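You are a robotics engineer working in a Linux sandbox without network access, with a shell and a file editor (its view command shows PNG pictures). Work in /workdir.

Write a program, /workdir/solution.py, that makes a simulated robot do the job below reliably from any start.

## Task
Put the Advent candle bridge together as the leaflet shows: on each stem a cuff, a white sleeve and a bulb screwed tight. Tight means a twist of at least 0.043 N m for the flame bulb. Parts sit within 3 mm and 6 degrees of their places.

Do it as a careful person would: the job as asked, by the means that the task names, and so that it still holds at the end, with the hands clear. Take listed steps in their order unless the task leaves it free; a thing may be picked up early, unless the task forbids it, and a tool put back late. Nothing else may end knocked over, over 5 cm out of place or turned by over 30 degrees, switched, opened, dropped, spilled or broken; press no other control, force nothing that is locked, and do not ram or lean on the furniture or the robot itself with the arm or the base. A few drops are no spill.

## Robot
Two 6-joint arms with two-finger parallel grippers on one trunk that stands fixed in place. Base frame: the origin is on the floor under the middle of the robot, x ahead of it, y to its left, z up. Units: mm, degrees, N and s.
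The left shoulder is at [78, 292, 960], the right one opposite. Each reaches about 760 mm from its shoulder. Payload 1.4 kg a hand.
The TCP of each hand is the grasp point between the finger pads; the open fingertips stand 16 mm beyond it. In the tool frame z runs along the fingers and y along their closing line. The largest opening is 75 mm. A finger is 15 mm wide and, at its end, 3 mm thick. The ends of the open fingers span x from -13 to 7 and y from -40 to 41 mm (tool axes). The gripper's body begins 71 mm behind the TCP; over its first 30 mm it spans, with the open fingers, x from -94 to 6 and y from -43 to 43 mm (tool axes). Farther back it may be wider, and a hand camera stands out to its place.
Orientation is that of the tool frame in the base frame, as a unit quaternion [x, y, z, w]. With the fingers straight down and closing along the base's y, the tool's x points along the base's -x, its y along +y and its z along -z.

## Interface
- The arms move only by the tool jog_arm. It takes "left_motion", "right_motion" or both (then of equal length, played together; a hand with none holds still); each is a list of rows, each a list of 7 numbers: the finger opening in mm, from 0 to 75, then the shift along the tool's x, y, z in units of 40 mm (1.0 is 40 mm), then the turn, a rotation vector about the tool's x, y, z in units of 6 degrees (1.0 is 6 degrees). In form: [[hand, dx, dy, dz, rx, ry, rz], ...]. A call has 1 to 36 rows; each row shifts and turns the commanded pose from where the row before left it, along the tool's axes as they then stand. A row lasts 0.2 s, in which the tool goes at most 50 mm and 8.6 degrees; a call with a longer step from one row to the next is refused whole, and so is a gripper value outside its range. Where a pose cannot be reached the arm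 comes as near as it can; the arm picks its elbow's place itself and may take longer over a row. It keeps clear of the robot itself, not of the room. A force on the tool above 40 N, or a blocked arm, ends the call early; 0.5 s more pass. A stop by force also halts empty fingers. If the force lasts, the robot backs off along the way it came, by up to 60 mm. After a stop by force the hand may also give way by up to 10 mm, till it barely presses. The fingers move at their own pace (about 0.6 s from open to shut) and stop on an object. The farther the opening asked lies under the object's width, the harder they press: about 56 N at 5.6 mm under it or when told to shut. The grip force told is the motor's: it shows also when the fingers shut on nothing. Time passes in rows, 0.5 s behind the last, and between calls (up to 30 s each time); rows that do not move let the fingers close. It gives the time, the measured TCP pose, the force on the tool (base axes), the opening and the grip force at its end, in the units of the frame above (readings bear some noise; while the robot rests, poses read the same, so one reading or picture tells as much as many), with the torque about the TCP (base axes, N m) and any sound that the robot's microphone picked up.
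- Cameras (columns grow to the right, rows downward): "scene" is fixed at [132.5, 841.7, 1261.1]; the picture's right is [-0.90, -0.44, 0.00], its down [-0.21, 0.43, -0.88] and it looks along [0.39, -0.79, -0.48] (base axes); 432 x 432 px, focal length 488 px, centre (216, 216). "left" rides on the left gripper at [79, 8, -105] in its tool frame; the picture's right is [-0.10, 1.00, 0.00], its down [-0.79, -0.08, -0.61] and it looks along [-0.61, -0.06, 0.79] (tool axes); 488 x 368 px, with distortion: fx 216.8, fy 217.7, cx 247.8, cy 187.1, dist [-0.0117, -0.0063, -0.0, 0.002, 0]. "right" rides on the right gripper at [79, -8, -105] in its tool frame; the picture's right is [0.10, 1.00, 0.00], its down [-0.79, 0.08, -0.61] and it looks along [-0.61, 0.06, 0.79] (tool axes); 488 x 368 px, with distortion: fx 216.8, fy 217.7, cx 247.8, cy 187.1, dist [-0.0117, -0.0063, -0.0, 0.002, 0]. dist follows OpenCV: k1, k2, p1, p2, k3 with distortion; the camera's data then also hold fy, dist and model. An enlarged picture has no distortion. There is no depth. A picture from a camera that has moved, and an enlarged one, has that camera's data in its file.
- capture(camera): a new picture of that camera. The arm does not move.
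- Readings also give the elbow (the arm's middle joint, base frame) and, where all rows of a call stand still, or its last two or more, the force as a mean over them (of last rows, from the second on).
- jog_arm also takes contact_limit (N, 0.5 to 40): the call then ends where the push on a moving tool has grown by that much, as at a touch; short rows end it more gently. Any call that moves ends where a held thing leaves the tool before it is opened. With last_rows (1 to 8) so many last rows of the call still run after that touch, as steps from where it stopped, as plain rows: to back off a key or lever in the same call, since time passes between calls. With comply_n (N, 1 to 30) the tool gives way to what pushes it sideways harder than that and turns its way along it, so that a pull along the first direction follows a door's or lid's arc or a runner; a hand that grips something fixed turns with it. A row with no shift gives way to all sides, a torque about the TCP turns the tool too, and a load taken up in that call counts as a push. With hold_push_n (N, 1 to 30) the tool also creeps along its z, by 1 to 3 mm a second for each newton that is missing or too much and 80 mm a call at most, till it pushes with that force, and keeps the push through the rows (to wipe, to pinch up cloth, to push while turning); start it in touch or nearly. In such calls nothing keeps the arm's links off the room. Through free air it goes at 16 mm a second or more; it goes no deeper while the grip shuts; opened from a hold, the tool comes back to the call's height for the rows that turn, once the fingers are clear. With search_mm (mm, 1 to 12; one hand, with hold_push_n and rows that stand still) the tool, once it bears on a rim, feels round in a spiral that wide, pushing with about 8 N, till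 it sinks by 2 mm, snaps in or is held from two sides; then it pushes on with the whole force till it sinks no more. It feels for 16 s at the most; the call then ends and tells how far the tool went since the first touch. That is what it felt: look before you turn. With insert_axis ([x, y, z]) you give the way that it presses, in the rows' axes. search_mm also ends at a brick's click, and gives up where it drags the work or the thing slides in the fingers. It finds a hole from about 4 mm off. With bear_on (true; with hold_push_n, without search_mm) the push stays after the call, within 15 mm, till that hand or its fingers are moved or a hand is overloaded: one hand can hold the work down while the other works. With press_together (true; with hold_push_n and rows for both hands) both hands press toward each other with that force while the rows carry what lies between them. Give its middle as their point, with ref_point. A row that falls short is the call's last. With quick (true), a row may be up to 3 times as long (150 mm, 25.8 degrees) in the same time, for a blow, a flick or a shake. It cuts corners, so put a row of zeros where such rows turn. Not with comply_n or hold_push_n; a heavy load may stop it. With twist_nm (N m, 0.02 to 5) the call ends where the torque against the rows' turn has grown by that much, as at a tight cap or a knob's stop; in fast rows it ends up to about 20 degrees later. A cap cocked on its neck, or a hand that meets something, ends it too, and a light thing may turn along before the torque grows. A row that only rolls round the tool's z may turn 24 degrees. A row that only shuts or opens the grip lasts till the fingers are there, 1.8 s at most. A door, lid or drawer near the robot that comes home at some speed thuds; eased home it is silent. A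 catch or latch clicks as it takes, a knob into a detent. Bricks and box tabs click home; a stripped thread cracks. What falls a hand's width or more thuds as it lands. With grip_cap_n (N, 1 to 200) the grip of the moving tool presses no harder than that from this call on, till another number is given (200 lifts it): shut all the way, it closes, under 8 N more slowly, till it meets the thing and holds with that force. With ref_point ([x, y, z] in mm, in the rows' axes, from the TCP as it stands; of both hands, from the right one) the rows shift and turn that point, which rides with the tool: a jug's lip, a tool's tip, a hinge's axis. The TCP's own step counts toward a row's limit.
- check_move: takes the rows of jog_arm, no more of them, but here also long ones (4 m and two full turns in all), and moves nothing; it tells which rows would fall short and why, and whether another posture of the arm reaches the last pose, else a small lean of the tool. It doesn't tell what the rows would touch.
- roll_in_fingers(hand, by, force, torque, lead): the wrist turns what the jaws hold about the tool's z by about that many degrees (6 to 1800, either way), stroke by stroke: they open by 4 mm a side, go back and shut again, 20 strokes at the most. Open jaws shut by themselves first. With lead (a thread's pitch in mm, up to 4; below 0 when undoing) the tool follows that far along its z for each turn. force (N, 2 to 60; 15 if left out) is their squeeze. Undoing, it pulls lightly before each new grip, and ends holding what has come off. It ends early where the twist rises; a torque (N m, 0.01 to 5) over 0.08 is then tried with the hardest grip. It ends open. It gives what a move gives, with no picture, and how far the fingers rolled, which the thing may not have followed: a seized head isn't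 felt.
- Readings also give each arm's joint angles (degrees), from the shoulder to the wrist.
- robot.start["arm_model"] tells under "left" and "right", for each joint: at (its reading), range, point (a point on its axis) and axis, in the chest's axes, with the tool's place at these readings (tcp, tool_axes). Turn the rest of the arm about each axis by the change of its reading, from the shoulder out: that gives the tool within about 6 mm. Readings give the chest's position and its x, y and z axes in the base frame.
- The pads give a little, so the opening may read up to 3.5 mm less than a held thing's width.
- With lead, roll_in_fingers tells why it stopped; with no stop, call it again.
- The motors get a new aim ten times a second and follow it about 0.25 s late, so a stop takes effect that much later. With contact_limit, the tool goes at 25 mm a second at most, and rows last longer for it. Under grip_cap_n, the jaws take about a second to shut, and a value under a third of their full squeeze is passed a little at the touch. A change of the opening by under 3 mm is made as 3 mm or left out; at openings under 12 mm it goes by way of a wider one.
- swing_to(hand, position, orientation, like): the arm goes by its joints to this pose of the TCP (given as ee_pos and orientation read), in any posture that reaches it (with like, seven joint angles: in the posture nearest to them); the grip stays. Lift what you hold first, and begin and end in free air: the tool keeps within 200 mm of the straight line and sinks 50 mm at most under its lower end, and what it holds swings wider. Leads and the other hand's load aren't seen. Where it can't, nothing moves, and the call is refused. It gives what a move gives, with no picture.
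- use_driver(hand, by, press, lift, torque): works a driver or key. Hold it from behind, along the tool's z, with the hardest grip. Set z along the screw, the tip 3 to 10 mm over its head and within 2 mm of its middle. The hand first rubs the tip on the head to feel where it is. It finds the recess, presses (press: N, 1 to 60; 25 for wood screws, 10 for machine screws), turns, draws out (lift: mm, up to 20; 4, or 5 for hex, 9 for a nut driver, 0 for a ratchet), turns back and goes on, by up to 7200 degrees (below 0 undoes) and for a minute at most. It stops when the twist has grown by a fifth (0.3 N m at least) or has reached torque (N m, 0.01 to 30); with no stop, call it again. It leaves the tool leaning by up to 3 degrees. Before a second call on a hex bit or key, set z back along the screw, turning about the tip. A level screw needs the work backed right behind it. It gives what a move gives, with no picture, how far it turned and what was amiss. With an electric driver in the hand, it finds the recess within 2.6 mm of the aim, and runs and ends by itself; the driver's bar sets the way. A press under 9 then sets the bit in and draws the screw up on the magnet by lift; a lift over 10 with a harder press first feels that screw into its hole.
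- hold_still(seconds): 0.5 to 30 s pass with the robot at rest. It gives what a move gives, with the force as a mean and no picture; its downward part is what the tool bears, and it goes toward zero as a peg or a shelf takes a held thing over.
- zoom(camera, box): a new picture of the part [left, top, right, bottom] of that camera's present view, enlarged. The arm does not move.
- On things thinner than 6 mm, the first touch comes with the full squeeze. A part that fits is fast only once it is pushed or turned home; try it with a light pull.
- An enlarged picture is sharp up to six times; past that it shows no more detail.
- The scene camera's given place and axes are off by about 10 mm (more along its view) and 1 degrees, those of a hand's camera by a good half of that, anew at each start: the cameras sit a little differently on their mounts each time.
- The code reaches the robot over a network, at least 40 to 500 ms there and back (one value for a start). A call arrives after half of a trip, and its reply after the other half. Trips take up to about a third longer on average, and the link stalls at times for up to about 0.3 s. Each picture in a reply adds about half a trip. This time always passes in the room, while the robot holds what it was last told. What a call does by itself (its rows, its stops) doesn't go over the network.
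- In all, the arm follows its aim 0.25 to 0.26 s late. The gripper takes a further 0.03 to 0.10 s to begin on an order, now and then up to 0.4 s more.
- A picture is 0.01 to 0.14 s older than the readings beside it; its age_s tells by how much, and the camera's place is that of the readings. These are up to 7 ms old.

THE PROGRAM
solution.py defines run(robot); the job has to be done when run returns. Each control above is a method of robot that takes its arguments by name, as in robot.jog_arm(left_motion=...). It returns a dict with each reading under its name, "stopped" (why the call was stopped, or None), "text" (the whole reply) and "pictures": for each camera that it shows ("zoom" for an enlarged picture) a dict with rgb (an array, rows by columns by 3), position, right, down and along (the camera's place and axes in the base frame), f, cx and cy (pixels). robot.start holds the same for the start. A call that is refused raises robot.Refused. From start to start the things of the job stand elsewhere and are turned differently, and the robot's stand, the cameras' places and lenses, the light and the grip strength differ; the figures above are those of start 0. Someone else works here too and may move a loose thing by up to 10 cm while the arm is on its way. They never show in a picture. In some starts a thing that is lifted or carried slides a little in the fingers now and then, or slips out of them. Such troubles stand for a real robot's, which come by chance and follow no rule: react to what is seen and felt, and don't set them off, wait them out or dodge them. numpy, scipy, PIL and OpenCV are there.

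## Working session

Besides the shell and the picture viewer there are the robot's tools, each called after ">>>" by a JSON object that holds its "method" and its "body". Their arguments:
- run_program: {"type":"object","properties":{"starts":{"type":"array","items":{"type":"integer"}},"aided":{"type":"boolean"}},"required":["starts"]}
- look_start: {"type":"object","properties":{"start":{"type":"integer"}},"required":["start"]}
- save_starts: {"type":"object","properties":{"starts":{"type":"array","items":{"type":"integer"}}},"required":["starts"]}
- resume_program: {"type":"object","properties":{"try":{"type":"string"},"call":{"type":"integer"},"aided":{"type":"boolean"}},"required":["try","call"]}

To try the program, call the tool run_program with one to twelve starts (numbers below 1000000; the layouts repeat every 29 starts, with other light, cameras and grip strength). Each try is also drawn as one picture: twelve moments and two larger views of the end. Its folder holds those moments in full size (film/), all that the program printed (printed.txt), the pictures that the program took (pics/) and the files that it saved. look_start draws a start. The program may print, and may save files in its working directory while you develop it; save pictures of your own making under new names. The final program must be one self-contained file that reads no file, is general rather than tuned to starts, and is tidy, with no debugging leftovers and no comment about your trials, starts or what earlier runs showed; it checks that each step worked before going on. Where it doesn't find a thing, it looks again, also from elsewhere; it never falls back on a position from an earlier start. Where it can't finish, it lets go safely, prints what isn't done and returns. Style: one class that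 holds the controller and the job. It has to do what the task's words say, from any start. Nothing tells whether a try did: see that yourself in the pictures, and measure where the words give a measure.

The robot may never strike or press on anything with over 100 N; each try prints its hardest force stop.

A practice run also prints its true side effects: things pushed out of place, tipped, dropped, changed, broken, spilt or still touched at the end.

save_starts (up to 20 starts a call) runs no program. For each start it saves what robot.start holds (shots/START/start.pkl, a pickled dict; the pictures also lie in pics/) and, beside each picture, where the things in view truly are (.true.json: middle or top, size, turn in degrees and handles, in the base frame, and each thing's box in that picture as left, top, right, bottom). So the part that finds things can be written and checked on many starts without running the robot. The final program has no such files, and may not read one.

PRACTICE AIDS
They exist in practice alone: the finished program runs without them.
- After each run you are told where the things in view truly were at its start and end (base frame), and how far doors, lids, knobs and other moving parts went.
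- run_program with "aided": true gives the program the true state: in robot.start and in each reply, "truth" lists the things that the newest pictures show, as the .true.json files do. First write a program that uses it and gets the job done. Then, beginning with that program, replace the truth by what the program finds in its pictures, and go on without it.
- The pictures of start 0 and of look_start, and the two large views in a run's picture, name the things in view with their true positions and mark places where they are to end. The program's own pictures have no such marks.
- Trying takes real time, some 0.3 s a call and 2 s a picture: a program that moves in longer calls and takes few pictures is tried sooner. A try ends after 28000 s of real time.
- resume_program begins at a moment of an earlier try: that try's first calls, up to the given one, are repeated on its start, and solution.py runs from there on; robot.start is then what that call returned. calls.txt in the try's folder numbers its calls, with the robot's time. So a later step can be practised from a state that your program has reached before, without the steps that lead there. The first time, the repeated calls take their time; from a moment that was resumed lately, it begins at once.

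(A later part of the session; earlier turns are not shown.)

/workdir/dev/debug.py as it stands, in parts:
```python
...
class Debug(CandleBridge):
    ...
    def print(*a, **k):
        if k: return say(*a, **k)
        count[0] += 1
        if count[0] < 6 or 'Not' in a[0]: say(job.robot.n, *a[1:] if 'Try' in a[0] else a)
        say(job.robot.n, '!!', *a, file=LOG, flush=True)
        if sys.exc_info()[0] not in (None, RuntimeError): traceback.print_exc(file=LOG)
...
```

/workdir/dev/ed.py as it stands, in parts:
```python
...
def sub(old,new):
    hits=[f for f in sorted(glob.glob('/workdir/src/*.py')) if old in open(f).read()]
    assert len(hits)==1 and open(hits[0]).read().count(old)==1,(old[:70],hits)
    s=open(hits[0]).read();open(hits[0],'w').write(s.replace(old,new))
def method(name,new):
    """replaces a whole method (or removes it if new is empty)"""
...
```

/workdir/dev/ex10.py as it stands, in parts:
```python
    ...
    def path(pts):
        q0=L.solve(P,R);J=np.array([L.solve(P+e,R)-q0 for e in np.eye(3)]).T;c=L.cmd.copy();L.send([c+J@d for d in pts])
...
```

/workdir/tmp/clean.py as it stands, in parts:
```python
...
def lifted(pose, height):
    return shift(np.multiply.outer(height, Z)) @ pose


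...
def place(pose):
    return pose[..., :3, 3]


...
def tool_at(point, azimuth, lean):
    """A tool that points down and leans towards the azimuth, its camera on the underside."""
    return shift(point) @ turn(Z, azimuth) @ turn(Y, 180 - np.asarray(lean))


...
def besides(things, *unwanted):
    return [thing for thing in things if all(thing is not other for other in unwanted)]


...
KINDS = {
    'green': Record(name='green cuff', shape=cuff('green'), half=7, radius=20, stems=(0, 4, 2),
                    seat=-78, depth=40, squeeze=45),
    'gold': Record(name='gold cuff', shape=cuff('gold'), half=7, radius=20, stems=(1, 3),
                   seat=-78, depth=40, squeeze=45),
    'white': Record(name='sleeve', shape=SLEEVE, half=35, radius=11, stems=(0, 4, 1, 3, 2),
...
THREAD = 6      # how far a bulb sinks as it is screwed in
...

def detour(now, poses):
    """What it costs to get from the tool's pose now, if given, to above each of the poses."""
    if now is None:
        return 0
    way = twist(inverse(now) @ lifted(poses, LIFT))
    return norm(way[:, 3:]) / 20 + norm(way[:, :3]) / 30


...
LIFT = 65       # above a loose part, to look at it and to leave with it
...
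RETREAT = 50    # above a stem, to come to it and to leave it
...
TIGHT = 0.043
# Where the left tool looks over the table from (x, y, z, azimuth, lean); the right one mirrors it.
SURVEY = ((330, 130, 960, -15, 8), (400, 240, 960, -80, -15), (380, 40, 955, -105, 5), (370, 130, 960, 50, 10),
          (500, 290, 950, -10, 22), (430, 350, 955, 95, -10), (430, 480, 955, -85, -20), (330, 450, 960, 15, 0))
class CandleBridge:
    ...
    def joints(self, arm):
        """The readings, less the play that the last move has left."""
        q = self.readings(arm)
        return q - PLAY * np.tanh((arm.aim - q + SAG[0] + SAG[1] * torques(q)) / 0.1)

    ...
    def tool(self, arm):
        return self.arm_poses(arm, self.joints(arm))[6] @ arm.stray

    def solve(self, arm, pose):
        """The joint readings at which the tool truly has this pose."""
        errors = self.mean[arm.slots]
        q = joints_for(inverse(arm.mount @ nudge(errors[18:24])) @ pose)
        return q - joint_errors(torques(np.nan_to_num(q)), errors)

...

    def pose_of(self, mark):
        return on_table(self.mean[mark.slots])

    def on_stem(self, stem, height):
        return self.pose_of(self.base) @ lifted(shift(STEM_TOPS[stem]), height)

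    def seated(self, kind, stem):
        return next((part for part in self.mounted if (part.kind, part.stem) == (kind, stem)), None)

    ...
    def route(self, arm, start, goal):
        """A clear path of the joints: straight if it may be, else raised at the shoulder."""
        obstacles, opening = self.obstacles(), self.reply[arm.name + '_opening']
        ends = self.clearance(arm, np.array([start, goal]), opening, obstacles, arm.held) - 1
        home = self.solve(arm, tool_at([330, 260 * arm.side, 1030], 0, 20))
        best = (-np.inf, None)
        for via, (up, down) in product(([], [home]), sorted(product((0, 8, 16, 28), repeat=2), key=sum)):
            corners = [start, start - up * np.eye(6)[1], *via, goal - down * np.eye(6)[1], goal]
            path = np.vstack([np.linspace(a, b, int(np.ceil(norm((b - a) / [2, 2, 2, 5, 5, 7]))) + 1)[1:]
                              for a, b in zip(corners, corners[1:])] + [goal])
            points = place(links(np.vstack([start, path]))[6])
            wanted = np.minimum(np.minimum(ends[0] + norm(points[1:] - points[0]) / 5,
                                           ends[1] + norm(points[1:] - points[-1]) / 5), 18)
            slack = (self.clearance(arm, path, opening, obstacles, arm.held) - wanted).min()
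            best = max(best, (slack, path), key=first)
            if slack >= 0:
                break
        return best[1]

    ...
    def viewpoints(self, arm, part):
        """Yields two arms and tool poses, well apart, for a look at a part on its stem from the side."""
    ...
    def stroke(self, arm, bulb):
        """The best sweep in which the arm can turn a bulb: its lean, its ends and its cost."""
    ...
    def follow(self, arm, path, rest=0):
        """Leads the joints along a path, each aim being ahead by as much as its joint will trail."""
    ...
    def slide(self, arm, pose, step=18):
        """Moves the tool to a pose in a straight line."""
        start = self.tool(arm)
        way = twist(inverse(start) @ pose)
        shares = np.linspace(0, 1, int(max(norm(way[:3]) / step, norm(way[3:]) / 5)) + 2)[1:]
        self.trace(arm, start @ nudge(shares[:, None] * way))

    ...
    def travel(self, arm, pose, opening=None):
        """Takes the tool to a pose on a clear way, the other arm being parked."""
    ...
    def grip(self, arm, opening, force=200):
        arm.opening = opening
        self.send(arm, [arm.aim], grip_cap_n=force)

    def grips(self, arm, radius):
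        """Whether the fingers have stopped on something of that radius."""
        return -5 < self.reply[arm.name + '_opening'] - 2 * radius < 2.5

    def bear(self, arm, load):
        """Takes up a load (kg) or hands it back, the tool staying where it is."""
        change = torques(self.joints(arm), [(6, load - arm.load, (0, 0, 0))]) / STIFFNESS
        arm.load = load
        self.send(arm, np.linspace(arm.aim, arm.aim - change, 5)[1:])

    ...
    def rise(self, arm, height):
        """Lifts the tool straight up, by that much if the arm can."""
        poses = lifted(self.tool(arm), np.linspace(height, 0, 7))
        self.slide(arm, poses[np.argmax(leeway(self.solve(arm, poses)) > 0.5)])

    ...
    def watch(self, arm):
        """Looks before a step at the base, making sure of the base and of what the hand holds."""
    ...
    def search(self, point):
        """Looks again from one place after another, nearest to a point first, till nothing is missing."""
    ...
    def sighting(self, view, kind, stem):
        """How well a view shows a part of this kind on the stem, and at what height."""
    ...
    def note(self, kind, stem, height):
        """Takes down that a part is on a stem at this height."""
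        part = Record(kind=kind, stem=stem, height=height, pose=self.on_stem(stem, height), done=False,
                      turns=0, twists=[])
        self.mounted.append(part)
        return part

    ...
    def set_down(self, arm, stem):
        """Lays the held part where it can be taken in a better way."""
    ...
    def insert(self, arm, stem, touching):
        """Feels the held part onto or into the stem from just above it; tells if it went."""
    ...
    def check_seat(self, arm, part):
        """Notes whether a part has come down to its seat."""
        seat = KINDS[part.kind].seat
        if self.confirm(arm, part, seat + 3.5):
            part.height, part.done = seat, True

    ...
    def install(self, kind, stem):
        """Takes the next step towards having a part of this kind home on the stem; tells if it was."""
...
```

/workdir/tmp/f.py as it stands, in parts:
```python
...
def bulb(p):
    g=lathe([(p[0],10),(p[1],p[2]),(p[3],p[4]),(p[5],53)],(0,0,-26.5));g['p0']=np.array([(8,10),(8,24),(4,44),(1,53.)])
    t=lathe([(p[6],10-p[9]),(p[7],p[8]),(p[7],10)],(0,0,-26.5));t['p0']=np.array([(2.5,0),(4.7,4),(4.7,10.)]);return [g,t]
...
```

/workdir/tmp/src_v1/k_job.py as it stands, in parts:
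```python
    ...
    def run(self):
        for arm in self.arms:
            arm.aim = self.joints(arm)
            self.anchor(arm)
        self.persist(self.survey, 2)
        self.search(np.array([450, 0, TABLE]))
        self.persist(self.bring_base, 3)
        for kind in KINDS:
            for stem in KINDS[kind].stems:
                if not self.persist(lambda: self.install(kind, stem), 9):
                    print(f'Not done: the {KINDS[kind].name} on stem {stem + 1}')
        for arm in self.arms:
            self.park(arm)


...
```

```bash
cd /workdir && cat src/j_look.py src/k_job.py
```

```text
    # -------------------------------------------------------------- looking

    def snap(self, arm, box=None):
        """A view through the hand's camera, or enlarged from a box of it."""
        if box is None:
            reply = self.robot.capture(camera=arm.name)
        else:
            reply = self.robot.zoom(camera=arm.name, box=[int(edge) for edge in box])
        self.reply = {**self.reply, **reply}
        return self.view_from(arm, reply['pictures']['zoom' if box else arm.name])

    def close_up(self, view, point):
        """An enlarged view of a point, from where a wide one was just taken."""
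        half = np.array([96, 72])
        middle = project(view, place(inverse(view.camera) @ shift(point)))
        middle = np.clip(middle, half, view.rgb.shape[1::-1] - half).round()
        return self.snap(view.arm, [*middle - half, *middle + half])

    def look(self, arm):
        """Takes a view, and corrects the hand's pose by the base and the boards in it."""
        view = self.snap(arm)
        self.loosen(self.base, 0.4)
        if not self.base_lost and not self.locate(view) and view.misfits:
            for mark in view.misfits:
                self.loosen(mark, 8)
            self.locate(view)
        view.moved = view.misfits
        if self.base_lost or any(mark is self.base for mark in view.moved):
            self.base_lost = True
            self.find_base(view)
        elif view.moved:
            self.locate(view, besides([mark for mark in self.marks if mark.shape], *view.moved))
        arm.stray = inverse(self.arm_poses(arm, view.q)[6]) @ view.tool
        return view

    def watch(self, arm):
        """Looks before a step at the base, making sure of the base and of what the hand holds."""
        if arm.held and not self.grips(arm, KINDS[arm.held.kind].radius):
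            raise RuntimeError(f'the {KINDS[arm.held.kind].name} has slipped out')
        view = self.look(arm)
        if self.base_lost:
            raise RuntimeError('the base is not where it was')
        if arm.held:
            self.fit_held(self.close_up(view, place(view.tool @ arm.held.grip)))
        return view

    def fit_held(self, view):
        """Corrects the grip by a view. The pads centre a part, but it may slide and tilt between them."""
        held = view.arm.held
        body, from_tool = KINDS[held.kind].shape, inverse(view.camera) @ view.tool
        others, axis = self.in_the_way(view, but=body), axis_of(held.taken)
        centred = shift(place(held.taken) * [1, 0, 1]) @ turn(Y, np.degrees(np.arctan2(axis[0], axis[2])))
        fits = []
        for slide, pitch, aside in SLIPS:
            start = shift(PAD) @ turn(Y, pitch) @ shift(-PAD) @ centred @ shift(slide * Z) @ turn(X, aside)

            def scenes(x):
                return [(view, [(body, from_tool @ stirred(start, x))] + others, [0])]

            spread = np.array([2, 2, 2, 4, 4] if aside else [2, 0.6, 2, 2, 4])
            x, _, edges = fit(scenes, np.zeros(5), np.zeros(5), np.diag(spread ** -2.0), False)
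            grip, quality = stirred(start, x), sharpness(view, edges[0])
            change = norm(place(grip) - place(held.taken)) / 100 + norm(axis_of(grip) - axis) / 3.5
            fits.append((quality - change, quality, grip))
            if fits[0][1] > (0.6 if held.kind == 'bulb' else 0.5):
                break
        _, held.quality, grip = max(fits, key=first)
        if held.quality > 0.4:
            held.grip = grip

    def survey(self):
        """Looks over the table with both hands, learns the arms' errors and finds the things."""
        views = []
        for arm in self.arms:
            for x, y, z, azimuth, lean in SURVEY:
                self.travel(arm, tool_at([x, y * arm.side, z], azimuth * arm.side, lean))
                if arm.opening == 75:
                    self.locate(self.snap(arm, [130, 100, 360, 273]), [], fingers=True)
                    self.grip(arm, 0)
                views.append(self.snap(arm))
        views.sort(key=lambda view: -view.colours['red'].sum())
        if not any(self.find_base(view) for view in views[:6]):
            raise RuntimeError('the base is not to be seen')
        for view in views:
            if view.colours['red'].sum() > 3000:
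                self.locate(view)
        for _ in range(2):
            self.find_boards([view for view in views if view.located])
            for view in views:
                self.locate(view)
            self.tell_boards([view for view in views if view.located])
        views = [view for view in views if view.located]
        self.map_table(views)
        self.find_parts(views)

    def search(self, point):
        """Looks again from one place after another, nearest to a point first, till nothing is missing."""
        ahead, aside, swing = ((0, 0, 0), (70, -40, -25), (30, 50, 25))[self.searches % 3]
        outlooks = [(arm, tool_at([x + ahead, (y + aside) * arm.side, z + 30], (azimuth + swing) * arm.side, lean))
                    for arm in self.arms for x, y, z, azimuth, lean in SURVEY]
        outlooks.sort(key=lambda outlook: norm(place(outlook[1] @ shift([-60, 0, 200])) - point))
        views = []
        for arm, pose in outlooks:
            boards_known = all(mark.shape for mark in self.boards)
            if boards_known and not self.base_lost and not any(map(self.missing, KINDS)):
                return
            if np.isinf(self.rate(arm, pose[None], (0,))):
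                continue
            self.travel(arm, pose, 0)
            view = self.look(arm)
            if not self.base_lost:
                views.append(view)
                if not boards_known:
                    self.find_boards(views)
                    self.tell_boards(views)
                if self.task and self.missing(self.task[0]) and not self.seated(*self.task):
                    shown, height = self.sighting(view, *self.task)
                    if shown > 1.5:
                        self.note(*self.task, height)
                self.find_parts(views[-3:])
        self.searches += 1

    def review(self, arm, target):
        """Corrects the loose parts round the target by a close look, and tells if that is still there."""
        view, point = self.watch(arm), place(target.pose)
        for mark in besides(view.moved, self.base):
            if norm(place(self.pose_of(mark)) - point) < 200:
                mark.shape = None
                self.parts = [part for part in self.parts if norm(place(part.pose) - place(self.pose_of(mark))) > 200]
                raise RuntimeError('a board is not where it was')
        for part in [part for part in self.parts if norm(place(part.pose) - point) < 110]:
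            views = [view, self.close_up(view, point)] if part is target else [view]
            found = self.best_fit(views, part.kind, part.pose, 8)
            if found.merit > 1.1 and (part is target or norm(place(found.pose) - place(part.pose)) < 5):
                part.pose = found.pose
            elif part is target or (found.merit < 0.7 and found.edges[0].amount > 20):
                self.parts = besides(self.parts, part)
        self.find_parts([view], (point[0] - 150, point[0] + 150, point[1] - 150, point[1] + 150))
        return any(part is target for part in self.parts)

    def sighting(self, view, kind, stem):
        """How well a view shows a part of this kind on the stem, and at what height."""
        size, others = KINDS[kind], self.in_the_way(view, but=self.seated(kind, stem))

        def scenes(x):
            return [(view, [(size.shape, inverse(view.camera) @ stirred(self.on_stem(stem, 0), x))] + others, [0])]

        fits = []
        for height in np.arange(size.seat, size.half - size.depth + 3, THREAD):
            x = np.array([0, 0, height, 0, 0], float)
            x, _, edges = fit(scenes, x, x, np.diag(np.array([0.7, 0.7, 2, 2, 2]) ** -2.0), False)
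            fits.append((merit(scenes(x[None]), edges), x[2]))
        return fits[0] if kind != 'bulb' and fits[0][0] > max(fits)[0] - 0.3 else max(fits)

    def note(self, kind, stem, height):
        """Takes down that a part is on a stem at this height."""
        part = Record(kind=kind, stem=stem, height=height, pose=self.on_stem(stem, height), done=False,
                      turns=0, twists=[])
        self.mounted.append(part)
        return part

    def confirm(self, arm, part, highest):
        """Makes sure that a part is on its stem, and tells if it is no higher than that.

        What the hand doesn't see well from where it is, is looked at from the side."""
        best = self.sighting(self.watch(arm), part.kind, part.stem)
        for other, pose in self.viewpoints(arm, part):
            if best[0] > 1.35 and best[1] < highest:
                break
            self.travel(other, pose, 60)
            seen = self.sighting(self.watch(other), part.kind, part.stem)
            best = seen if seen[0] > 1.35 else max(best, seen)
        if best[0] < 1.2:
            self.mounted = besides(self.mounted, part)
            raise RuntimeError(f'the {KINDS[part.kind].name} is not on its stem')
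        part.height = best[1]
        return part.height < highest

    def in_socket(self, arm, stem, sunk):
        """Whether the held bulb stands in its socket, the hand having sunk that far below the rim.

        From above the camera sees if it is centred; from the side only the sinking tells."""
        view, held = self.watch(arm), arm.held
        point = place(view.tool @ held.grip @ shift(-18 * Z))
        miss = point - place(self.on_stem(stem, KINDS['bulb'].seat + THREAD - 18))
        across = norm(np.cross(miss, unit(point - place(view.camera))))
        if from_top(held.grip):
            return across < 1.7 and held.quality > 0.47
        return sunk > 3.6 and across < 2.8 and norm(miss) < 6

    # -------------------------------------------------------------- the steps

    def bring_base(self):
        """Carries the base by its middle stem to where both arms can work at it; tells if it was there."""
        move = self.base_move()
        if move is None:
            return True
        arm, grip, spot = move
        self.travel(arm, lifted(self.pose_of(self.base) @ grip, LIFT), 45)
        before = self.pose_of(self.base)
        self.watch(arm)
        start, end = self.pose_of(self.base) @ grip, on_table(spot) @ grip
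        if norm(twist(inverse(before) @ self.pose_of(self.base))) > 10:
            return False
        self.settle(arm, start, 1.5)
        self.grip(arm, 0)
        if not self.grips(arm, STEM_RADIUS):
            raise RuntimeError('the fingers missed the stem')
        self.bear(arm, BASE_MASS)
        for pose, step in ((lifted(start, 17), 5), (lifted(end, 17), 8), (end, 4)):
            self.slide(arm, pose, step)
            if not self.grips(arm, STEM_RADIUS):
                raise RuntimeError('the base has slipped out')
        self.bear(arm, 0)
        self.grip(arm, 45)
        self.loosen(self.base, 5, spot)
        self.rise(arm, LIFT)
        self.watch(arm)
        return False

    def line_up(self, kind, stem):
        """Brings a tool over a loose part, and plans anew from a close look till the plan holds."""
        way = None
        for _ in range(5):
            parts = [part for part in self.parts if part.kind == kind]
            if not way or way.cost == np.inf:
                way = self.choose(parts, stem, self.arms)
            if way.cost == np.inf:
                self.parts = besides(self.parts, *parts)
                raise RuntimeError(f'no {KINDS[kind].name} is within reach')
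            arm, part = way.arm, way.part
            self.travel(arm, lifted(way.pose, LIFT), way.opening)
            way = self.review(arm, part) and self.choose([part], stem, [arm], self.tool(arm))
            if way and way.cost < np.inf and detour(self.tool(arm), way.pose[None]) < 1.3:
                return way
        raise RuntimeError(f'the {KINDS[kind].name} could not be lined up')

    def fetch(self, kind, stem):
        """Picks up the part that suits the stem best, or shoves or turns it so that this can be done."""
        way = self.line_up(kind, stem)
        arm, size = way.arm, KINDS[kind]
        arm.opening = way.opening
        self.slide(arm, lifted(way.pose, 45))
        self.settle(arm, lifted(way.pose, 18), 2)
        self.settle(arm, lifted(way.pose, -0.5), 1.8)
        if way.push is not None:
            self.slide(arm, shift(way.push) @ way.pose, 3)
            way.part.pose, self.misses = way.moved, 0
            self.rise(arm, LIFT)
            return
        taken = inverse(self.tool(arm)) @ way.pose @ way.grip
        self.grip(arm, 0, size.squeeze)
        self.misses += 1
        if not self.grips(arm, size.radius):
            raise RuntimeError(f'the fingers missed the {size.name}')
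        if way.askew:   # it has turned into line, but may not be held well
            way.part.pose, self.misses = self.rested(kind, way.pose @ way.grip), 0
            self.grip(arm, 2 * size.radius + 14)
            self.rise(arm, LIFT)
            return
        arm.held = Record(kind=kind, grip=taken, taken=taken, quality=0, refused=False)
        self.parts = besides(self.parts, way.part)
        self.slide(arm, lifted(way.pose, LIFT))
        self.watch(arm)
        self.misses = 0

    def let_go(self, arm):
        """Relaxes the arm, opens the fingers and lifts them clear."""
        held, arm.held = arm.held, None
        self.slide(arm, self.tool(arm))
        self.grip(arm, 2 * KINDS[held.kind].radius + 12)

    def set_down(self, arm, stem):
        """Lays the held part where it can be taken in a better way."""
        held, pose = arm.held, self.resting_place(arm, stem)
        if pose is None:
            raise RuntimeError('there is no room to set a part down')
        self.travel(arm, lifted(pose, LIFT))
        self.watch(arm)
        lying = pose @ held.grip
        drop = shift(place(self.rested(held.kind, lying)) - place(lying))
        self.slide(arm, lifted(drop @ pose, 12))
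        self.settle(arm, drop @ pose, 1.2)
        self.let_go(arm)
        self.parts.append(Record(kind=held.kind, pose=along(place(drop @ lying), axis_of(lying))))
        self.rise(arm, LIFT)

    def insert(self, arm, stem, touching):
        """Feels the held part onto or into the stem from just above it; tells if it went."""
        self.settle(arm, lifted(touching, 4))
        self.circle_down(arm, touching, 9 if from_top(arm.held.grip) else 6.5)
        self.loosen(self.base, 1)
        if arm.held.kind == 'bulb':
            return self.in_socket(arm, stem, place(touching)[2] - place(self.tool(arm))[2])
        for depth in (7, 14, KINDS[arm.held.kind].depth):
            goal = place(touching)[2] - depth
            self.slide(arm, lifted(self.tool(arm), goal - place(self.tool(arm))[2]), 5)
            if place(self.tool(arm))[2] > goal + 4.5:
                return False
        return True

    def mount(self, arm, stem, way):
        """Sets the held part on the stem."""
        held, size = arm.held, KINDS[arm.held.kind]
        if way.grip is not held.grip:
            held.grip, held.taken = way.grip, held.taken @ turn(Y, 180)

        def above(height):
            return lifted(self.over_stem(held.kind, held.grip, stem, way.azimuth), height)

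        self.travel(arm, above(RETREAT))
        self.watch(arm)
        for probe in PROBES:
            if np.isinf(self.rate(arm, above(0)[None], (-size.depth, HOVER), 2 * size.radius, self.obstacles())):
                raise RuntimeError(f'the {size.name} has to be brought up another way')
            self.settle(arm, above(HOVER), 2)
            self.watch(arm)
            if self.insert(arm, stem, shift(probe * turn(Z, way.azimuth)[:3, 0]) @ above(0)):
                break
        else:
            held.refused = True
            raise RuntimeError(f'the {size.name} does not go onto its stem')
        self.let_go(arm)
        part = self.note(held.kind, stem, size.seat + THREAD * (held.kind == 'bulb'))
        self.rise(arm, size.depth + RETREAT)
        if held.kind == 'bulb':
            self.confirm(arm, part, size.half)
        else:
            self.check_seat(arm, part)

    def check_seat(self, arm, part):
        """Notes whether a part has come down to its seat."""
        seat = KINDS[part.kind].seat
        if self.confirm(arm, part, seat + 3.5):
            part.height, part.done = seat, True

    def press(self, part):
        """Pushes a cuff or a sleeve down that has stuck on its stem, the fingers astride the stem."""
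        size = KINDS[part.kind]
        poses = shift(place(self.on_stem(part.stem, size.seat + size.half))) @ fingertips(
            *combos(range(-180, 180, 10), (0, 15, 30, 45), (0,)))
        clear = RETREAT - size.seat - size.half
        costs = [self.rate(arm, poses, (4, clear / 2, clear), size.radius + 8, self.obstacles(part)) for arm in self.arms]
        if np.min(costs) == np.inf:
            raise RuntimeError(f'no arm can press the {size.name} down')
        which, k = np.unravel_index(np.argmin(costs), np.shape(costs))
        arm = self.arms[which]
        self.travel(arm, lifted(poses[k], clear), size.radius + 8)
        self.watch(arm)
        self.settle(arm, lifted(poses[k], part.height - size.seat + 8))
        for sunk in np.arange(part.height - size.seat, -3, -6):
            self.circle_down(arm, lifted(poses[k], sunk), 5)
            if place(self.tool(arm))[2] > place(poses[k])[2] + sunk + 6:
                break
        self.slide(arm, lifted(poses[k], clear))
        self.check_seat(arm, part)

    def turn_bulb(self, arm, poses):
        """Grips a bulb, turns it through the poses and lets it go; gives the twist at the end."""
        self.grip(arm, 0, SCREW_SQUEEZE)
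        if not self.grips(arm, KINDS['bulb'].radius):
            raise RuntimeError('the bulb is not in its socket')
        try:
            self.trace(arm, poses, 2)
            felt = self.reply[arm.name + '_ft_torque'][2]
        except RuntimeError as stop:
            if 'left the tool' not in str(stop):
                raise
            felt = 4 * TIGHT    # the bulb has stayed behind, so the pads have slipped on it
        self.grip(arm, 32)
        return felt

    def screw(self, bulb):
        """Turns a bulb home in strokes, till the fingers slip on it with more twist than it needs."""
        way = min((self.stroke(arm, bulb) for arm in self.arms), key=lambda way: way.cost)
        if way.cost == np.inf:
            raise RuntimeError('no arm can turn the bulb')
        arm, sweep = way.arm, way.start - way.end
        self.travel(arm, lifted(self.at_bulb(bulb, way.start, way.lean), RETREAT), 32)
        self.watch(arm)
        poses = self.at_bulb(bulb, np.linspace(way.start, way.end, int(sweep / 7.2) + 2), way.lean)
        sinking = lifted(poses, -np.linspace(0.5, 1 + PITCH * sweep / 360, len(poses)))
        self.settle(arm, poses[0])
        while True:
            bulb.turns += sweep / 360
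            bulb.twists.append((bulb.turns, self.turn_bulb(arm, sinking[1:])))
            free = [felt for turns, felt in bulb.twists if turns < THREAD / PITCH - 0.3]
            home = [felt for turns, felt in bulb.twists if turns > THREAD / PITCH + 0.2]
            risen = len(home) > 1 and np.mean(home) > np.mean(free) + 1.3 * TIGHT
            if risen or len(home) > 4:
                break
            self.trace(arm, poses[-2::-1])
            self.anchor(arm)
        bulb.turns, bulb.twists = 0, []
        self.loosen(self.base, 1)
        self.rise(arm, RETREAT)
        if not self.confirm(arm, bulb, KINDS['bulb'].seat + THREAD * (0.65 if risen else 0.4)):
            raise RuntimeError('the bulb is not screwed home')
        bulb.height, bulb.done = KINDS['bulb'].seat, True

    def install(self, kind, stem):
        """Takes the next step towards having a part of this kind home on the stem; tells if it was."""
        self.task = kind, stem
        part = self.seated(kind, stem)
        arm = next((arm for arm in self.arms if arm.held), None)
        if arm:
            way = self.mounting(arm, arm.held.kind, arm.held.grip, stem)
            if part or arm.held.kind != kind or arm.held.refused or way.cost > STAGING + 3:
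                self.set_down(arm, stem)
            else:
                self.mount(arm, stem, way)
        elif not part:
            self.fetch(kind, stem)
        elif part.done:
            return True
        elif kind == 'bulb':
            self.screw(part)
        else:
            self.press(part)
        return False

    def recover(self):
        """After a mishap: gets the hand clear, and looks for what has gone astray."""
        for arm in [arm for arm in self.arms if not arm.parked]:
            if arm.load:
                self.bear(arm, 0)
                self.base_lost = True
            if arm.held and not self.grips(arm, KINDS[arm.held.kind].radius):
                arm.held = None
            elif not arm.held:
                self.grip(arm, min(self.reply[arm.name + '_opening'] + 12, 75))
            self.rise(arm, LIFT)
            self.search(place(self.tool(arm)))
            break

    def persist(self, step, tries):
        """Repeats a step till it says that it is done, mending what goes wrong on the way."""
        mishap = False
        for _ in range(tries):
            try:
                if mishap:
                    mishap = False
                    self.recover()
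                if step() is not False:
                    return True
            except (RuntimeError, ValueError, self.robot.Refused) as trouble:
                print('Trying again:', trouble)
                mishap = True
        return False

    def assemble(self):
        """Mounts the parts in the leaflet's order, leaving out stems whose lower part is missing."""
        self.persist(lambda: self.search(np.array([450, 0, TABLE])), 2)
        failed = set()
        for kind, size in KINDS.items():
            if kind != 'bulb':
                self.persist(self.bring_base, 3)
            for stem in size.stems:
                if stem in failed or not self.persist(lambda: self.install(kind, stem), 18):
                    failed.add(stem)
                    print(f'Not done: the {size.name} on stem {stem + 1}')

    def finish(self):
        """Lays down what a hand still holds, and takes the hands away."""
        for arm in sorted(self.arms, key=lambda arm: arm.parked):
            if arm.held:
                self.set_down(arm, 2)
        for arm in sorted(self.arms, key=lambda arm: arm.parked):
            self.park(arm)

    def run(self):
        for arm in self.arms:
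            arm.aim = self.readings(arm)
            self.anchor(arm)
        if self.persist(self.survey, 3):
            self.assemble()
        else:
            print('Not done: the base was not found, so nothing is mounted')
        self.persist(self.finish, 3)


def run(robot):
    CandleBridge(robot).run()
```

```bash
cd /workdir && cat dev/debug.py dev/rep.py dev/off.py dev/ov.py dev/ed.py mk.sh
```

```text
# ---- development wrapper (not part of the final program)
import pickle, time, copy, traceback
np.set_printoptions(precision=1, suppress=True, linewidth=220, legacy='1.25')
cv2.setNumThreads(1)
LOG = open('log.txt', 'w'); SHOTS = []


class Counter:
    def __init__(s, robot): s.r = robot; s.n = 0; s.start = robot.start; s.Refused = robot.Refused; s.truth = {}; s.last = robot.start
    def __getattr__(s, name):
        def call(**kw):
            s.n += 1; r = getattr(s.r, name)(**kw); s.last = r
            for l in r['text'].split('\n'):
                if 'heard' in l: print(s.n, 'SOUND', l[:150], file=LOG)
            return r
        return call


def lean_of(grip):
    a = axis_of(grip); return np.degrees(np.arctan2(-a[0], -a[2]))


class Debug(CandleBridge):
    def say(s, *a): print(s.robot.n, *a, file=LOG, flush=True)
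    def things(s, name): return [t for t in s.robot.last.get('truth', []) if name in t['name']]
    def true_rel(s, kind, stem):
        """truth of the nearest part of this kind, from the stem's top, in world axes"""
        b = s.things('base'); P = s.things(KINDS[kind].name.split()[-1])
        if not b or not P: return None
        b = b[0]; yaw = b['yaw'] + 180 * round((s.mean[62] - b['yaw']) / 180)
        top = place(on_table([*b['centre'][:2], yaw]) @ shift(STEM_TOPS[stem])); t = min(P, key=lambda t: norm((t['centre'] - top) * [1, 1, .2]))
        return '%s t%d' % (t['centre'] - top, t['tilt'])
    def state(s):
        c = lambda p: {k: v for k, v in vars(p).items() if k != 'edges'}
        return copy.deepcopy(dict(mean=s.mean, information=s.information.astype(np.float32 if 0 else np.float64), parts=[c(p) for p in s.parts], mounted=[c(p) for p in s.mounted], rim=s.rim, leaflet=s.leaflet, base_lost=s.base_lost, task=s.task, misses=s.misses,
            shapes=[[i for i, b in enumerate([BASE, SLAB, None] + BOARDS) if b is m.shape][0] for m in s.marks],
            arms=[{**vars(a), 'held': a.held and c(a.held)} for a in s.arms], reply={k: v for k, v in s.reply.items() if k not in ('pictures', 'text')}))
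    def view_from(s, arm, picture):
        SHOTS.append(dict(n=s.robot.n, arm=arm.name, state=s.state(), pic={k: v for k, v in picture.items() if k != 'rgb'}, why=[f.name for f in traceback.extract_stack()[-9:-2]]))
        return super().view_from(arm, picture)
    def look(s, arm):
        v = super().look(arm); E = getattr(v, 'edges', [])
        s.say('    look', int(v.located), round(share_found(E), 2), int(sum(e.amount for e in E)), 'stray', twist(arm.stray)[:3], 'base', s.mean[60:63], *(['MOVED', [m.slots.start for m in v.moved]] if v.moved else [])); return v
    def fit_held(s, view):
        super().fit_held(view); h = view.arm.held
        s.say('    held', round(share_found(h.edges), 2), place(h.grip), 'lean %.1f side %.1f' % (lean_of(h.grip), np.degrees(axis_of(h.grip)[1])), 'taken', place(h.taken), '%.1f' % lean_of(h.taken), 'o', s.reply[view.arm.name + '_opening'])
    def survey(s):
        super().survey(); s.say('SURVEY', s.mean[60:], len(s.parts), [(p.kind, place(p.pose).round().astype(int).tolist(), round(p.merit, 2)) for p in s.parts])
    def base_move(s):
        m = super().base_move(); s.say('BASE', round(s.awkwardness(s.mean[60:63]), 1), m and (m[0].name, m[2], round(s.awkwardness(m[2]), 1))); return m
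    def choose(s, parts, stem, arms, now=None):
        g = super().choose(parts, stem, arms, now)
        s.say('  choose', stem, round(g.cost, 1), *((g.arm.name, g.part.kind, place(g.part.pose), 'slope %d head %d' % (slope(axis_of(g.part.pose)), heading(axis_of(g.part.pose))), 'az %d lean %d open %d' % (heading(g.pose[:3, 1]) - 90, np.degrees(np.arcsin(-g.pose[2, 0])), g.opening), '' if g.push is None else f'PUSH {g.push}') if g.cost < np.inf else ())); return g
    def route(s, arm, start, goal):
        p = super().route(arm, start, goal); c = s.clearance(arm, p, s.reply[arm.name + '_opening'], s.obstacles(), arm.held)
        if c.min() < min(5, c[0] - 1, c[-1] - 1): s.say('TIGHT ROUTE', c[0], c.min(), c[-1])
        return p
    def mount(s, arm, stem, way):
        s.say('MOUNT', arm.held.kind, stem, arm.name, 'az', way.azimuth, 'lean %d' % lean_of(way.grip), 'cost', round(way.cost, 1)); super().mount(arm, stem, way)
    def insert(s, arm, stem, touching):
        s.socket = ''; ok = super().insert(arm, stem, touching); k = arm.held.kind
        s.say('  INSERT', k, 'lean %d' % lean_of(arm.held.grip), ok, 'tool', place(s.tool(arm)) - place(touching), s.socket, 'true', s.true_rel(k, stem), 'Fz', s.reply[arm.name + '_force'][2]); return ok
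    def watch(s, arm, closely=False):
        s.view = super().watch(arm, closely); return s.view
    def in_socket(s, arm, stem):
        ok = super().in_socket(arm, stem); v = s.view; p = place(v.tool @ arm.held.grip @ shift(-12 * Z)); m = p - place(s.on_stem(stem, 11)); u = unit(p - place(v.camera))
        s.socket = 'miss %s across %.1f along %.1f' % (m, norm(np.cross(m, u)), m @ u); return ok
    def settle(s, arm, pose, tolerance=1.4):
        super().settle(arm, pose, tolerance); e = place(s.tool(arm)) - place(pose)
        if norm(e) > tolerance: s.say('    unsettled', e)
    def set_down(s, arm, stem): s.say('SET DOWN'); super().set_down(arm, stem); s.say('  at', place(s.parts[-1].pose))
    def check_stem(s, view, kind, stem, needed=1.2):
        p = super().check_stem(view, kind, stem, 0 * needed - 9)
        s.say('  SEEN', kind, stem, 'h %.1f merit %.2f' % (p.height, p.merit), 'true', s.true_rel(kind, stem))
        if p.merit < needed: s.mounted = besides(s.mounted, p); return None
        return p
    def screw(s, bulb):
        s.say('SCREW', bulb.stem)
        try: super().screw(bulb)
        finally: s.say('  TWISTS', getattr(bulb, 'twists', None), bulb.done)
    def press(s, part): s.say('PRESS', part.kind, part.stem); super().press(part)
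    def stroke(s, arm, bulb):
        w = super().stroke(arm, bulb); s.say('    stroke', arm.name, w.lean, w.first, w.last, round(w.cost, 1)); return w
    def recover(s): s.say('RECOVER'); super().recover(); s.say('  missing', [s.missing(k) for k in KINDS], s.base_lost)
    def verdict(s):
        r = s.robot.capture(camera='scene'); T = r.get('truth')
        if not T: return ''
        b = s.things('base')[0]; out = []
        for kind in ('green', 'white', 'bulb'):
            for stem in range(5):
                top = place(on_table([*b['centre'][:2], b['yaw']]) @ shift(STEM_TOPS[stem])) + KINDS[kind].seat * Z
                if not any(norm(t['centre'] - top) < 3 and min(t['tilt'], 180 - t['tilt']) < 4 for t in s.things(KINDS[kind].name.split()[-1])): out.append((kind, stem))
        return f'AMISS {out}' if out else 'ALL SEATED'


def run(robot):
    global print
    say = print; job = Debug(Counter(robot)); t0 = time.time(); c0 = time.process_time(); count = [0]
    def print(*a, **k):
        if k: return say(*a, **k)
        count[0] += 1
        if count[0] < 6 or 'Not' in a[0]: say(job.robot.n, *a[1:] if 'Try' in a[0] else a)
        say(job.robot.n, '!!', *a, file=LOG, flush=True)
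        if sys.exc_info()[0] not in (None, RuntimeError): traceback.print_exc(file=LOG)
    import sys
    try: job.run(); say(job.verdict())
    finally:
        pickle.dump(SHOTS, open('shots.pkl', 'wb')); say('calls', job.robot.n, 'mishaps', count[0], 'wall', int(time.time() - t0), 'cpu', int(time.process_time() - c0))
from off import *
import os
import functools
@functools.cache
def shots(run): return pickle.load(open(f'/workdir/runs/{run}/shots.pkl','rb'))
def thaw(run,shot):
    import copy
    st=copy.deepcopy(shot['state']);J=job()
    J.base_lost=False
    for k in set(st)-{'parts','mounted','shapes','arms'}: setattr(J,k,st[k])
    J.parts=[Record(**p) for p in st['parts']];J.mounted=[Record(**p) for p in st['mounted']]
    for m,k in zip(J.marks,st['shapes']): m.shape=([BASE,SLAB,None]+BOARDS)[k]
    J.arms=[Record(**{**a,'held':a['held'] and Record(**a['held'])}) for a in st['arms']]
    f=sorted([p for p in glob.glob(f"/workdir/runs/{run}/pics/*.png") if "scene" not in p],key=lambda f:int(os.path.basename(f).split('_')[0]));S=[s['n'] for s in shots(run)];f=f[len(f)-len(S)+S.index(shot['n'])];pic=dict(shot['pic'],rgb=cv2.imread(f)[...,::-1].copy())
    arm=J.arms[shot['arm']=='right'];return J,arm,pic
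def at(run,n): return thaw(run,[s for s in shots(run) if s['n']==n][0])
import sys,glob,pickle,time,types
sys.path.insert(0,'/workdir/dev')
from show import *
from lay import layout
src=''.join(open(f).read() for f in sorted(glob.glob('/workdir/src/*.py')))
import os
if open('/workdir/tmp/built.py').read()!=src: open(f'/workdir/tmp/b{os.getpid()}','w').write(src);os.replace(f'/workdir/tmp/b{os.getpid()}','/workdir/tmp/built.py')
sys.path.insert(0,'/workdir/tmp')
from built import *
np.set_printoptions(precision=2,suppress=True,linewidth=200,legacy="1.25")
cv2.setNumThreads(1)
def job():
    return CandleBridge(types.SimpleNamespace(start={'left_opening':75,'right_opening':75}))
def mkview(J,d):
    arm=J.arms[d['h']=='right'];J.joints=lambda a:np.degrees(d['q']);J.reply={d['h']+'_opening':d['opening']};v=J.view_from(arm,d['pic']);del J.joints;return v
def draw(view,edges,scale=1,crop=None):
    a=cv2.resize((255*(view.rgb/255.)**.8).astype(np.uint8),None,fx=scale,fy=scale,interpolation=cv2.INTER_CUBIC)
    for e in edges:
        for u,s in zip(e.pixels,e.rim): cv2.circle(a,tuple(np.round((u+.5)*scale-.5).astype(int).tolist()),0 if scale<3 else 1,(0,255,255) if s else(255,0,255),-1)
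    return a
def boot(s,say=False):
    J=job();D=load(s);V=[mkview(J,d) for d in D if d['tag']=='view'];t=time.time()
    for d in D:
        if d['tag']=='fingers' and d['opening']>70: v=mkview(J,d);J.locate(v,[],True);print('f',round(share_found(v.edges),2),end=' ')
    order=sorted(V,key=lambda v:-v.colours['red'].sum())
    for v in order:
        if J.find_base(v): break
    for v in order:
        if v.colours['red'].sum()>3000: J.locate(v)
    for v in V:
        if not v.located: J.settle_view(v,np.zeros(6))
    J.find_boards([v for v in V if v.located])
    for k in range(2):
        for v in order: J.locate(v)
        if k==0: J.find_boards([v for v in V if v.located]);J.tell_boards([v for v in V if v.located])
    print(s,[[i for i,b in enumerate(BOARDS) if b is m.shape] for m in J.marks[1:]],min(round(share_found(v.edges),2) for v in V if v.located),sum(v.located for v in V),round(time.time()-t,1))
    J.views=V;return J,D
def restore(s):
    J=job();J.views=[];J.mean,J.information,sh,cams=pickle.load(open(f'/workdir/tmp/cal{s}.pkl','rb'));J.base.shape=BASE;J.base_lost=False
    for m,k in zip(J.marks[1:],sh): m.shape=BOARDS[k]
    for d,(st,loc) in zip([d for d in load(s) if d['tag']=='view'],cams):
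        v=mkview(J,d);v.located=loc;J.settle_view(v,st);J.views.append(v)
    return J
def truth(J,s):
    L=layout(s);b=[t for t in L if 'base' in t['name']][0];m=J.mean[60:63];T=on_table([m[0],m[1],wrap(m[2]-b['yaw'],180)])@shift([-b['centre'][0],-b['centre'][1],-740])
    return [Record(name=t['name'].split()[-1],p=place(T@shift(t['centre'])),yaw=t['yaw']+wrap(m[2]-b['yaw'],180),tilt=t['tilt']) for t in L if 'base' not in t['name'] and 'board' not in t['name']]
if __name__=='__main__':
    for s in map(int,sys.argv[1:]):
        J,D=boot(s)
        pickle.dump((J.mean,J.information,[[i for i,b in enumerate(BOARDS) if b is m.shape][0] for m in J.marks[1:]],[(twist(inverse(J.arm_poses(v.arm,v.q)[6])@v.tool),v.located) for v in J.views]),open(f'/workdir/tmp/cal{s}.pkl','wb'))
from rep import *
def held_crop(run,n,size=330,edges=True):
    J,arm,pic=at(run,n);v=J.view_from(arm,pic);h=arm.held
    zoomed='dist' not in pic
    if h:
        J.fit_held(v);E=h.edges;c=project(v,place(inverse(v.camera)@v.tool@h.grip))
    else: E=[];c=project(v,place(inverse(v.camera)@v.tool))
    half=int(45*v.f/140);s=size/(2*half)
    M=np.array([[s,0,size/2-s*c[0]],[0,s,size/2-s*c[1]]])
    a=cv2.warpAffine((255*(v.rgb/255.)**.8).astype(np.uint8),M,(size,size),flags=cv2.INTER_CUBIC)
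    if edges:
        for e in E:
            for u in e.pixels: cv2.circle(a,tuple((M@[*u,1]).round().astype(int).tolist()),1,(0,255,255),-1)
    cv2.putText(a,f'{run[4:]} {n}',(3,14),0,.5,(255,0,0),1)
    return a
if __name__=='__main__':
    A=sys.argv[1:];ims=[]
    for t in A:
        run,ns=t.split(':')
        for n in ns.split(','): ims.append(held_crop(run,int(n)))
    grid(ims,4,'/workdir/tmp/o.png')
import glob
def sub(old,new):
    hits=[f for f in sorted(glob.glob('/workdir/src/*.py')) if old in open(f).read()]
    assert len(hits)==1 and open(hits[0]).read().count(old)==1,(old[:70],hits)
    s=open(hits[0]).read();open(hits[0],'w').write(s.replace(old,new))
def method(name,new):
    """replaces a whole method (or removes it if new is empty)"""
    import re
    for f in sorted(glob.glob('/workdir/src/*.py')):
        s=open(f).read();m=re.search(r'^    def %s\(.*?(?=^    def |^    # ---|^\S|\Z)'%name,s,re.S|re.M)
        if m:
            tail=m.group(0)[len(m.group(0).rstrip()):]
            open(f,'w').write(s[:m.start()]+(new.strip('\n')+tail if new else '')+s[m.end():]);return
    raise KeyError(name)
#!/bin/bash
# mk.sh [final]
cd /workdir; cat src/*.py > solution.py; [ "$1" = final ] || cat dev/debug.py >> solution.py; python -m py_compile solution.py && wc -l solution.py
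```

```bash
cd /workdir && cat > tmp/e2.py <<'EOF'
import sys; sys.path.insert(0,'/workdir/dev')
from ed import *
sub("""        self.base_lost = True
        self.task = None""","""        self.base_lost = True
        self.amiss = False
        self.task = None""")
sub("""pose=self.on_stem(stem, height), done=False,
                      turns=0, twists=[])
        self.mounted.append(part)
        return part
""","""pose=self.on_stem(stem, height),
                      seen=False, done=False, turns=0, twists=[])
        self.mounted.append(part)
""")
sub("""        part = Record(kind=kind, stem=stem, height=height, pose=self.on_stem(stem, height),
                      seen=False, done=False, turns=0, twists=[])
        self.mounted.append(part)
""","""        self.mounted.append(Record(kind=kind, stem=stem, height=height, pose=self.on_stem(stem, height),
                                   seen=False, done=False, turns=0, twists=[]))
""")
method('confirm','''
    def confirm(self, part, highest):
        """Makes sure that a part is on its stem, and tells if it is no higher than that.

        What the hand doesn't see well from where it is, is looked at from the side."""
        arm = self.at_work()
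        best = self.sighting(self.watch(arm), part.kind, part.stem)
        for other, pose in self.viewpoints(arm, part):
            if best[0] > 1.35 and best[1] < highest:
                break
            self.travel(other, pose, 60)
            seen = self.sighting(self.watch(other), part.kind, part.stem)
            best = seen if seen[0] > 1.35 else max(best, seen)
        if best[0] < 1.2:
            self.mounted = besides(self.mounted, part)
            raise RuntimeError(f'the {KINDS[part.kind].name} is not on its stem')
        part.seen, part.height, part.pose = True, best[1], self.on_stem(part.stem, best[1])
        return part.height < highest
''')
sub("""        part = self.note(held.kind, stem, size.seat + THREAD * (held.kind == 'bulb'))
        self.rise(arm, size.depth + RETREAT)
        if held.kind == 'bulb':
            self.confirm(arm, part, size.half)
        else:
            self.check_seat(arm, part)
""","""        self.note(held.kind, stem, size.seat + THREAD * (held.kind == 'bulb'))
        self.rise(arm, size.depth + RETREAT)
""")
method('check_seat','''
    def check(self, part):
        """Looks if a bulb stands in its socket, or if another part has come down to its seat."""
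        size = KINDS[part.kind]
        if part.kind == 'bulb':
            self.confirm(part, size.half)
        elif self.confirm(part, size.seat + 3.5):
            part.height, part.done = size.seat, True
''')
sub("""        self.slide(arm, lifted(poses[k], clear))
        self.check_seat(arm, part)
""","""        self.slide(arm, lifted(poses[k], clear))
""")
sub("""astride the stem.\"\"\"
        size = KINDS[part.kind]
""","""astride the stem.\"\"\"
        size, part.seen = KINDS[part.kind], False
""")
sub("""        way = min((self.stroke(arm, bulb) for arm in self.arms), key=lambda way: way.cost)
""","""        bulb.seen = False
        way = min((self.stroke(arm, bulb) for arm in self.arms), key=lambda way: way.cost)
""")
sub("if not self.confirm(arm, bulb, KINDS","if not self.confirm(bulb, KINDS")
sub("""        part = self.seated(kind, stem)
        arm = next((arm for arm in self.arms if arm.held), None)
        if arm:
""","""        part, arm = self.seated(kind, stem), self.at_work()
        if arm.held:
""")
sub("""            return True
        elif kind == 'bulb':
""","""            return True
        elif not part.seen:
            self.check(part)
        elif kind == 'bulb':
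""")
method('recover','''
    def recover(self):
        """After a mishap: gets the hand clear, and looks for what has gone astray."""
        arm, self.amiss = self.at_work(), False
        if arm.load:
            self.bear(arm, 0)
            self.base_lost = True
        if arm.held and not self.grips(arm, KINDS[arm.held.kind].radius):
            arm.held = None
        elif not arm.held:
            self.grip(arm, min(self.reply[arm.name + '_opening'] + 12, 75))
        self.rise(arm, LIFT)
        self.search(place(self.tool(arm)))
''')
method('persist','''
    def persist(self, step, mishaps):
        """Repeats a step till it says that it is done, mending up to so many mishaps on the way."""
        for _ in range(3 * mishaps + 3):
            try:
                if self.amiss:
                    self.recover()
                if step() is not False:
                    return True
            except (RuntimeError, ValueError, self.robot.Refused) as trouble:
                print('Mishap:', trouble)
                self.amiss, mishaps = True, mishaps - 1
                if mishaps < 0:
                    break
        return False
''')
sub("self.install(kind, stem), 18)","self.install(kind, stem), 9)")
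sub("self.persist(self.bring_base, 3)","self.persist(self.bring_base, 2)")
method('finish','''
    def finish(self):
        """Lays down what a hand still holds, and takes the hands up and away."""
        if self.at_work().held:
            self.set_down(self.at_work(), 2)
        for arm in sorted(self.arms, key=lambda arm: arm.parked):
            self.park(arm, FAREWELL)
''')
method('park','''
    def park(self, arm, post=PARKING):
        arm.stray = np.eye(4)
        self.follow(arm, self.route(arm, self.joints(arm), self.solve(arm, posted(arm, post))))
        arm.parked = True
''')
sub("""    def pose_of(self, mark):""","""    def at_work(self):
        \"\"\"The arm that is not parked.\"\"\"
        return min(self.arms, key=lambda arm: arm.parked)

    def pose_of(self, mark):""")
sub("""# Where the left tool looks over the table from (x, y, z, azimuth, lean); the right one mirrors it.
""","""# Posts of the left tool (x, y, z, azimuth, lean), which the right one mirrors.
PARKING = (230, 520, 1000, 50, 10)
PASSING = (330, 260, 1030, 0, 20)
FAREWELL = (290, 215, 1030, -45, 18)
""")
sub("""        home = self.solve(arm, tool_at([330, 260 * arm.side, 1030], 0, 20))
""","""        home = self.solve(arm, posted(arm, PASSING))
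""")
sub("""def detour(now, poses):""","""def posted(arm, station):
    x, y, z, azimuth, lean = station
    return tool_at([x, y * arm.side, z], azimuth * arm.side, lean)


def detour(now, poses):""")
sub("def park(self, arm, post=PARKING):","def park(self, arm, station=PARKING):")
sub("posted(arm, post))))","posted(arm, station))))")
sub("# Posts of the left tool","# Stations of the left tool")
sub("""            for x, y, z, azimuth, lean in SURVEY:
                self.travel(arm, tool_at([x, y * arm.side, z], azimuth * arm.side, lean))
""","""            for station in SURVEY:
                self.travel(arm, posted(arm, station))
""")
sub("""        ahead, aside, swing = ((0, 0, 0), (70, -40, -25), (30, 50, 25))[self.searches % 3]
        outlooks = [(arm, tool_at([x + ahead, (y + aside) * arm.side, z + 30], (azimuth + swing) * arm.side, lean))
                    for arm in self.arms for x, y, z, azimuth, lean in SURVEY]
""","""        change = ((0, 0, 30, 0, 0), (70, -40, 30, -25, 0), (30, 50, 30, 25, 0))[self.searches % 3]
        outlooks = [(arm, posted(arm, station)) for arm in self.arms for station in np.add(SURVEY, change)]
""")
EOF
python tmp/e2.py && cat src/*.py > tmp/clean.py && python dev/lint.py tmp/clean.py | grep -v "unused local" | head -30
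```

```text
unused globals {'_', 'side', 'STEM_LENGTH', 'finger'}
unknown attrs set() unused set()
long [490, 985, 1009, 1013, 1015, 1016, 1049, 1236, 1279, 1722]
```

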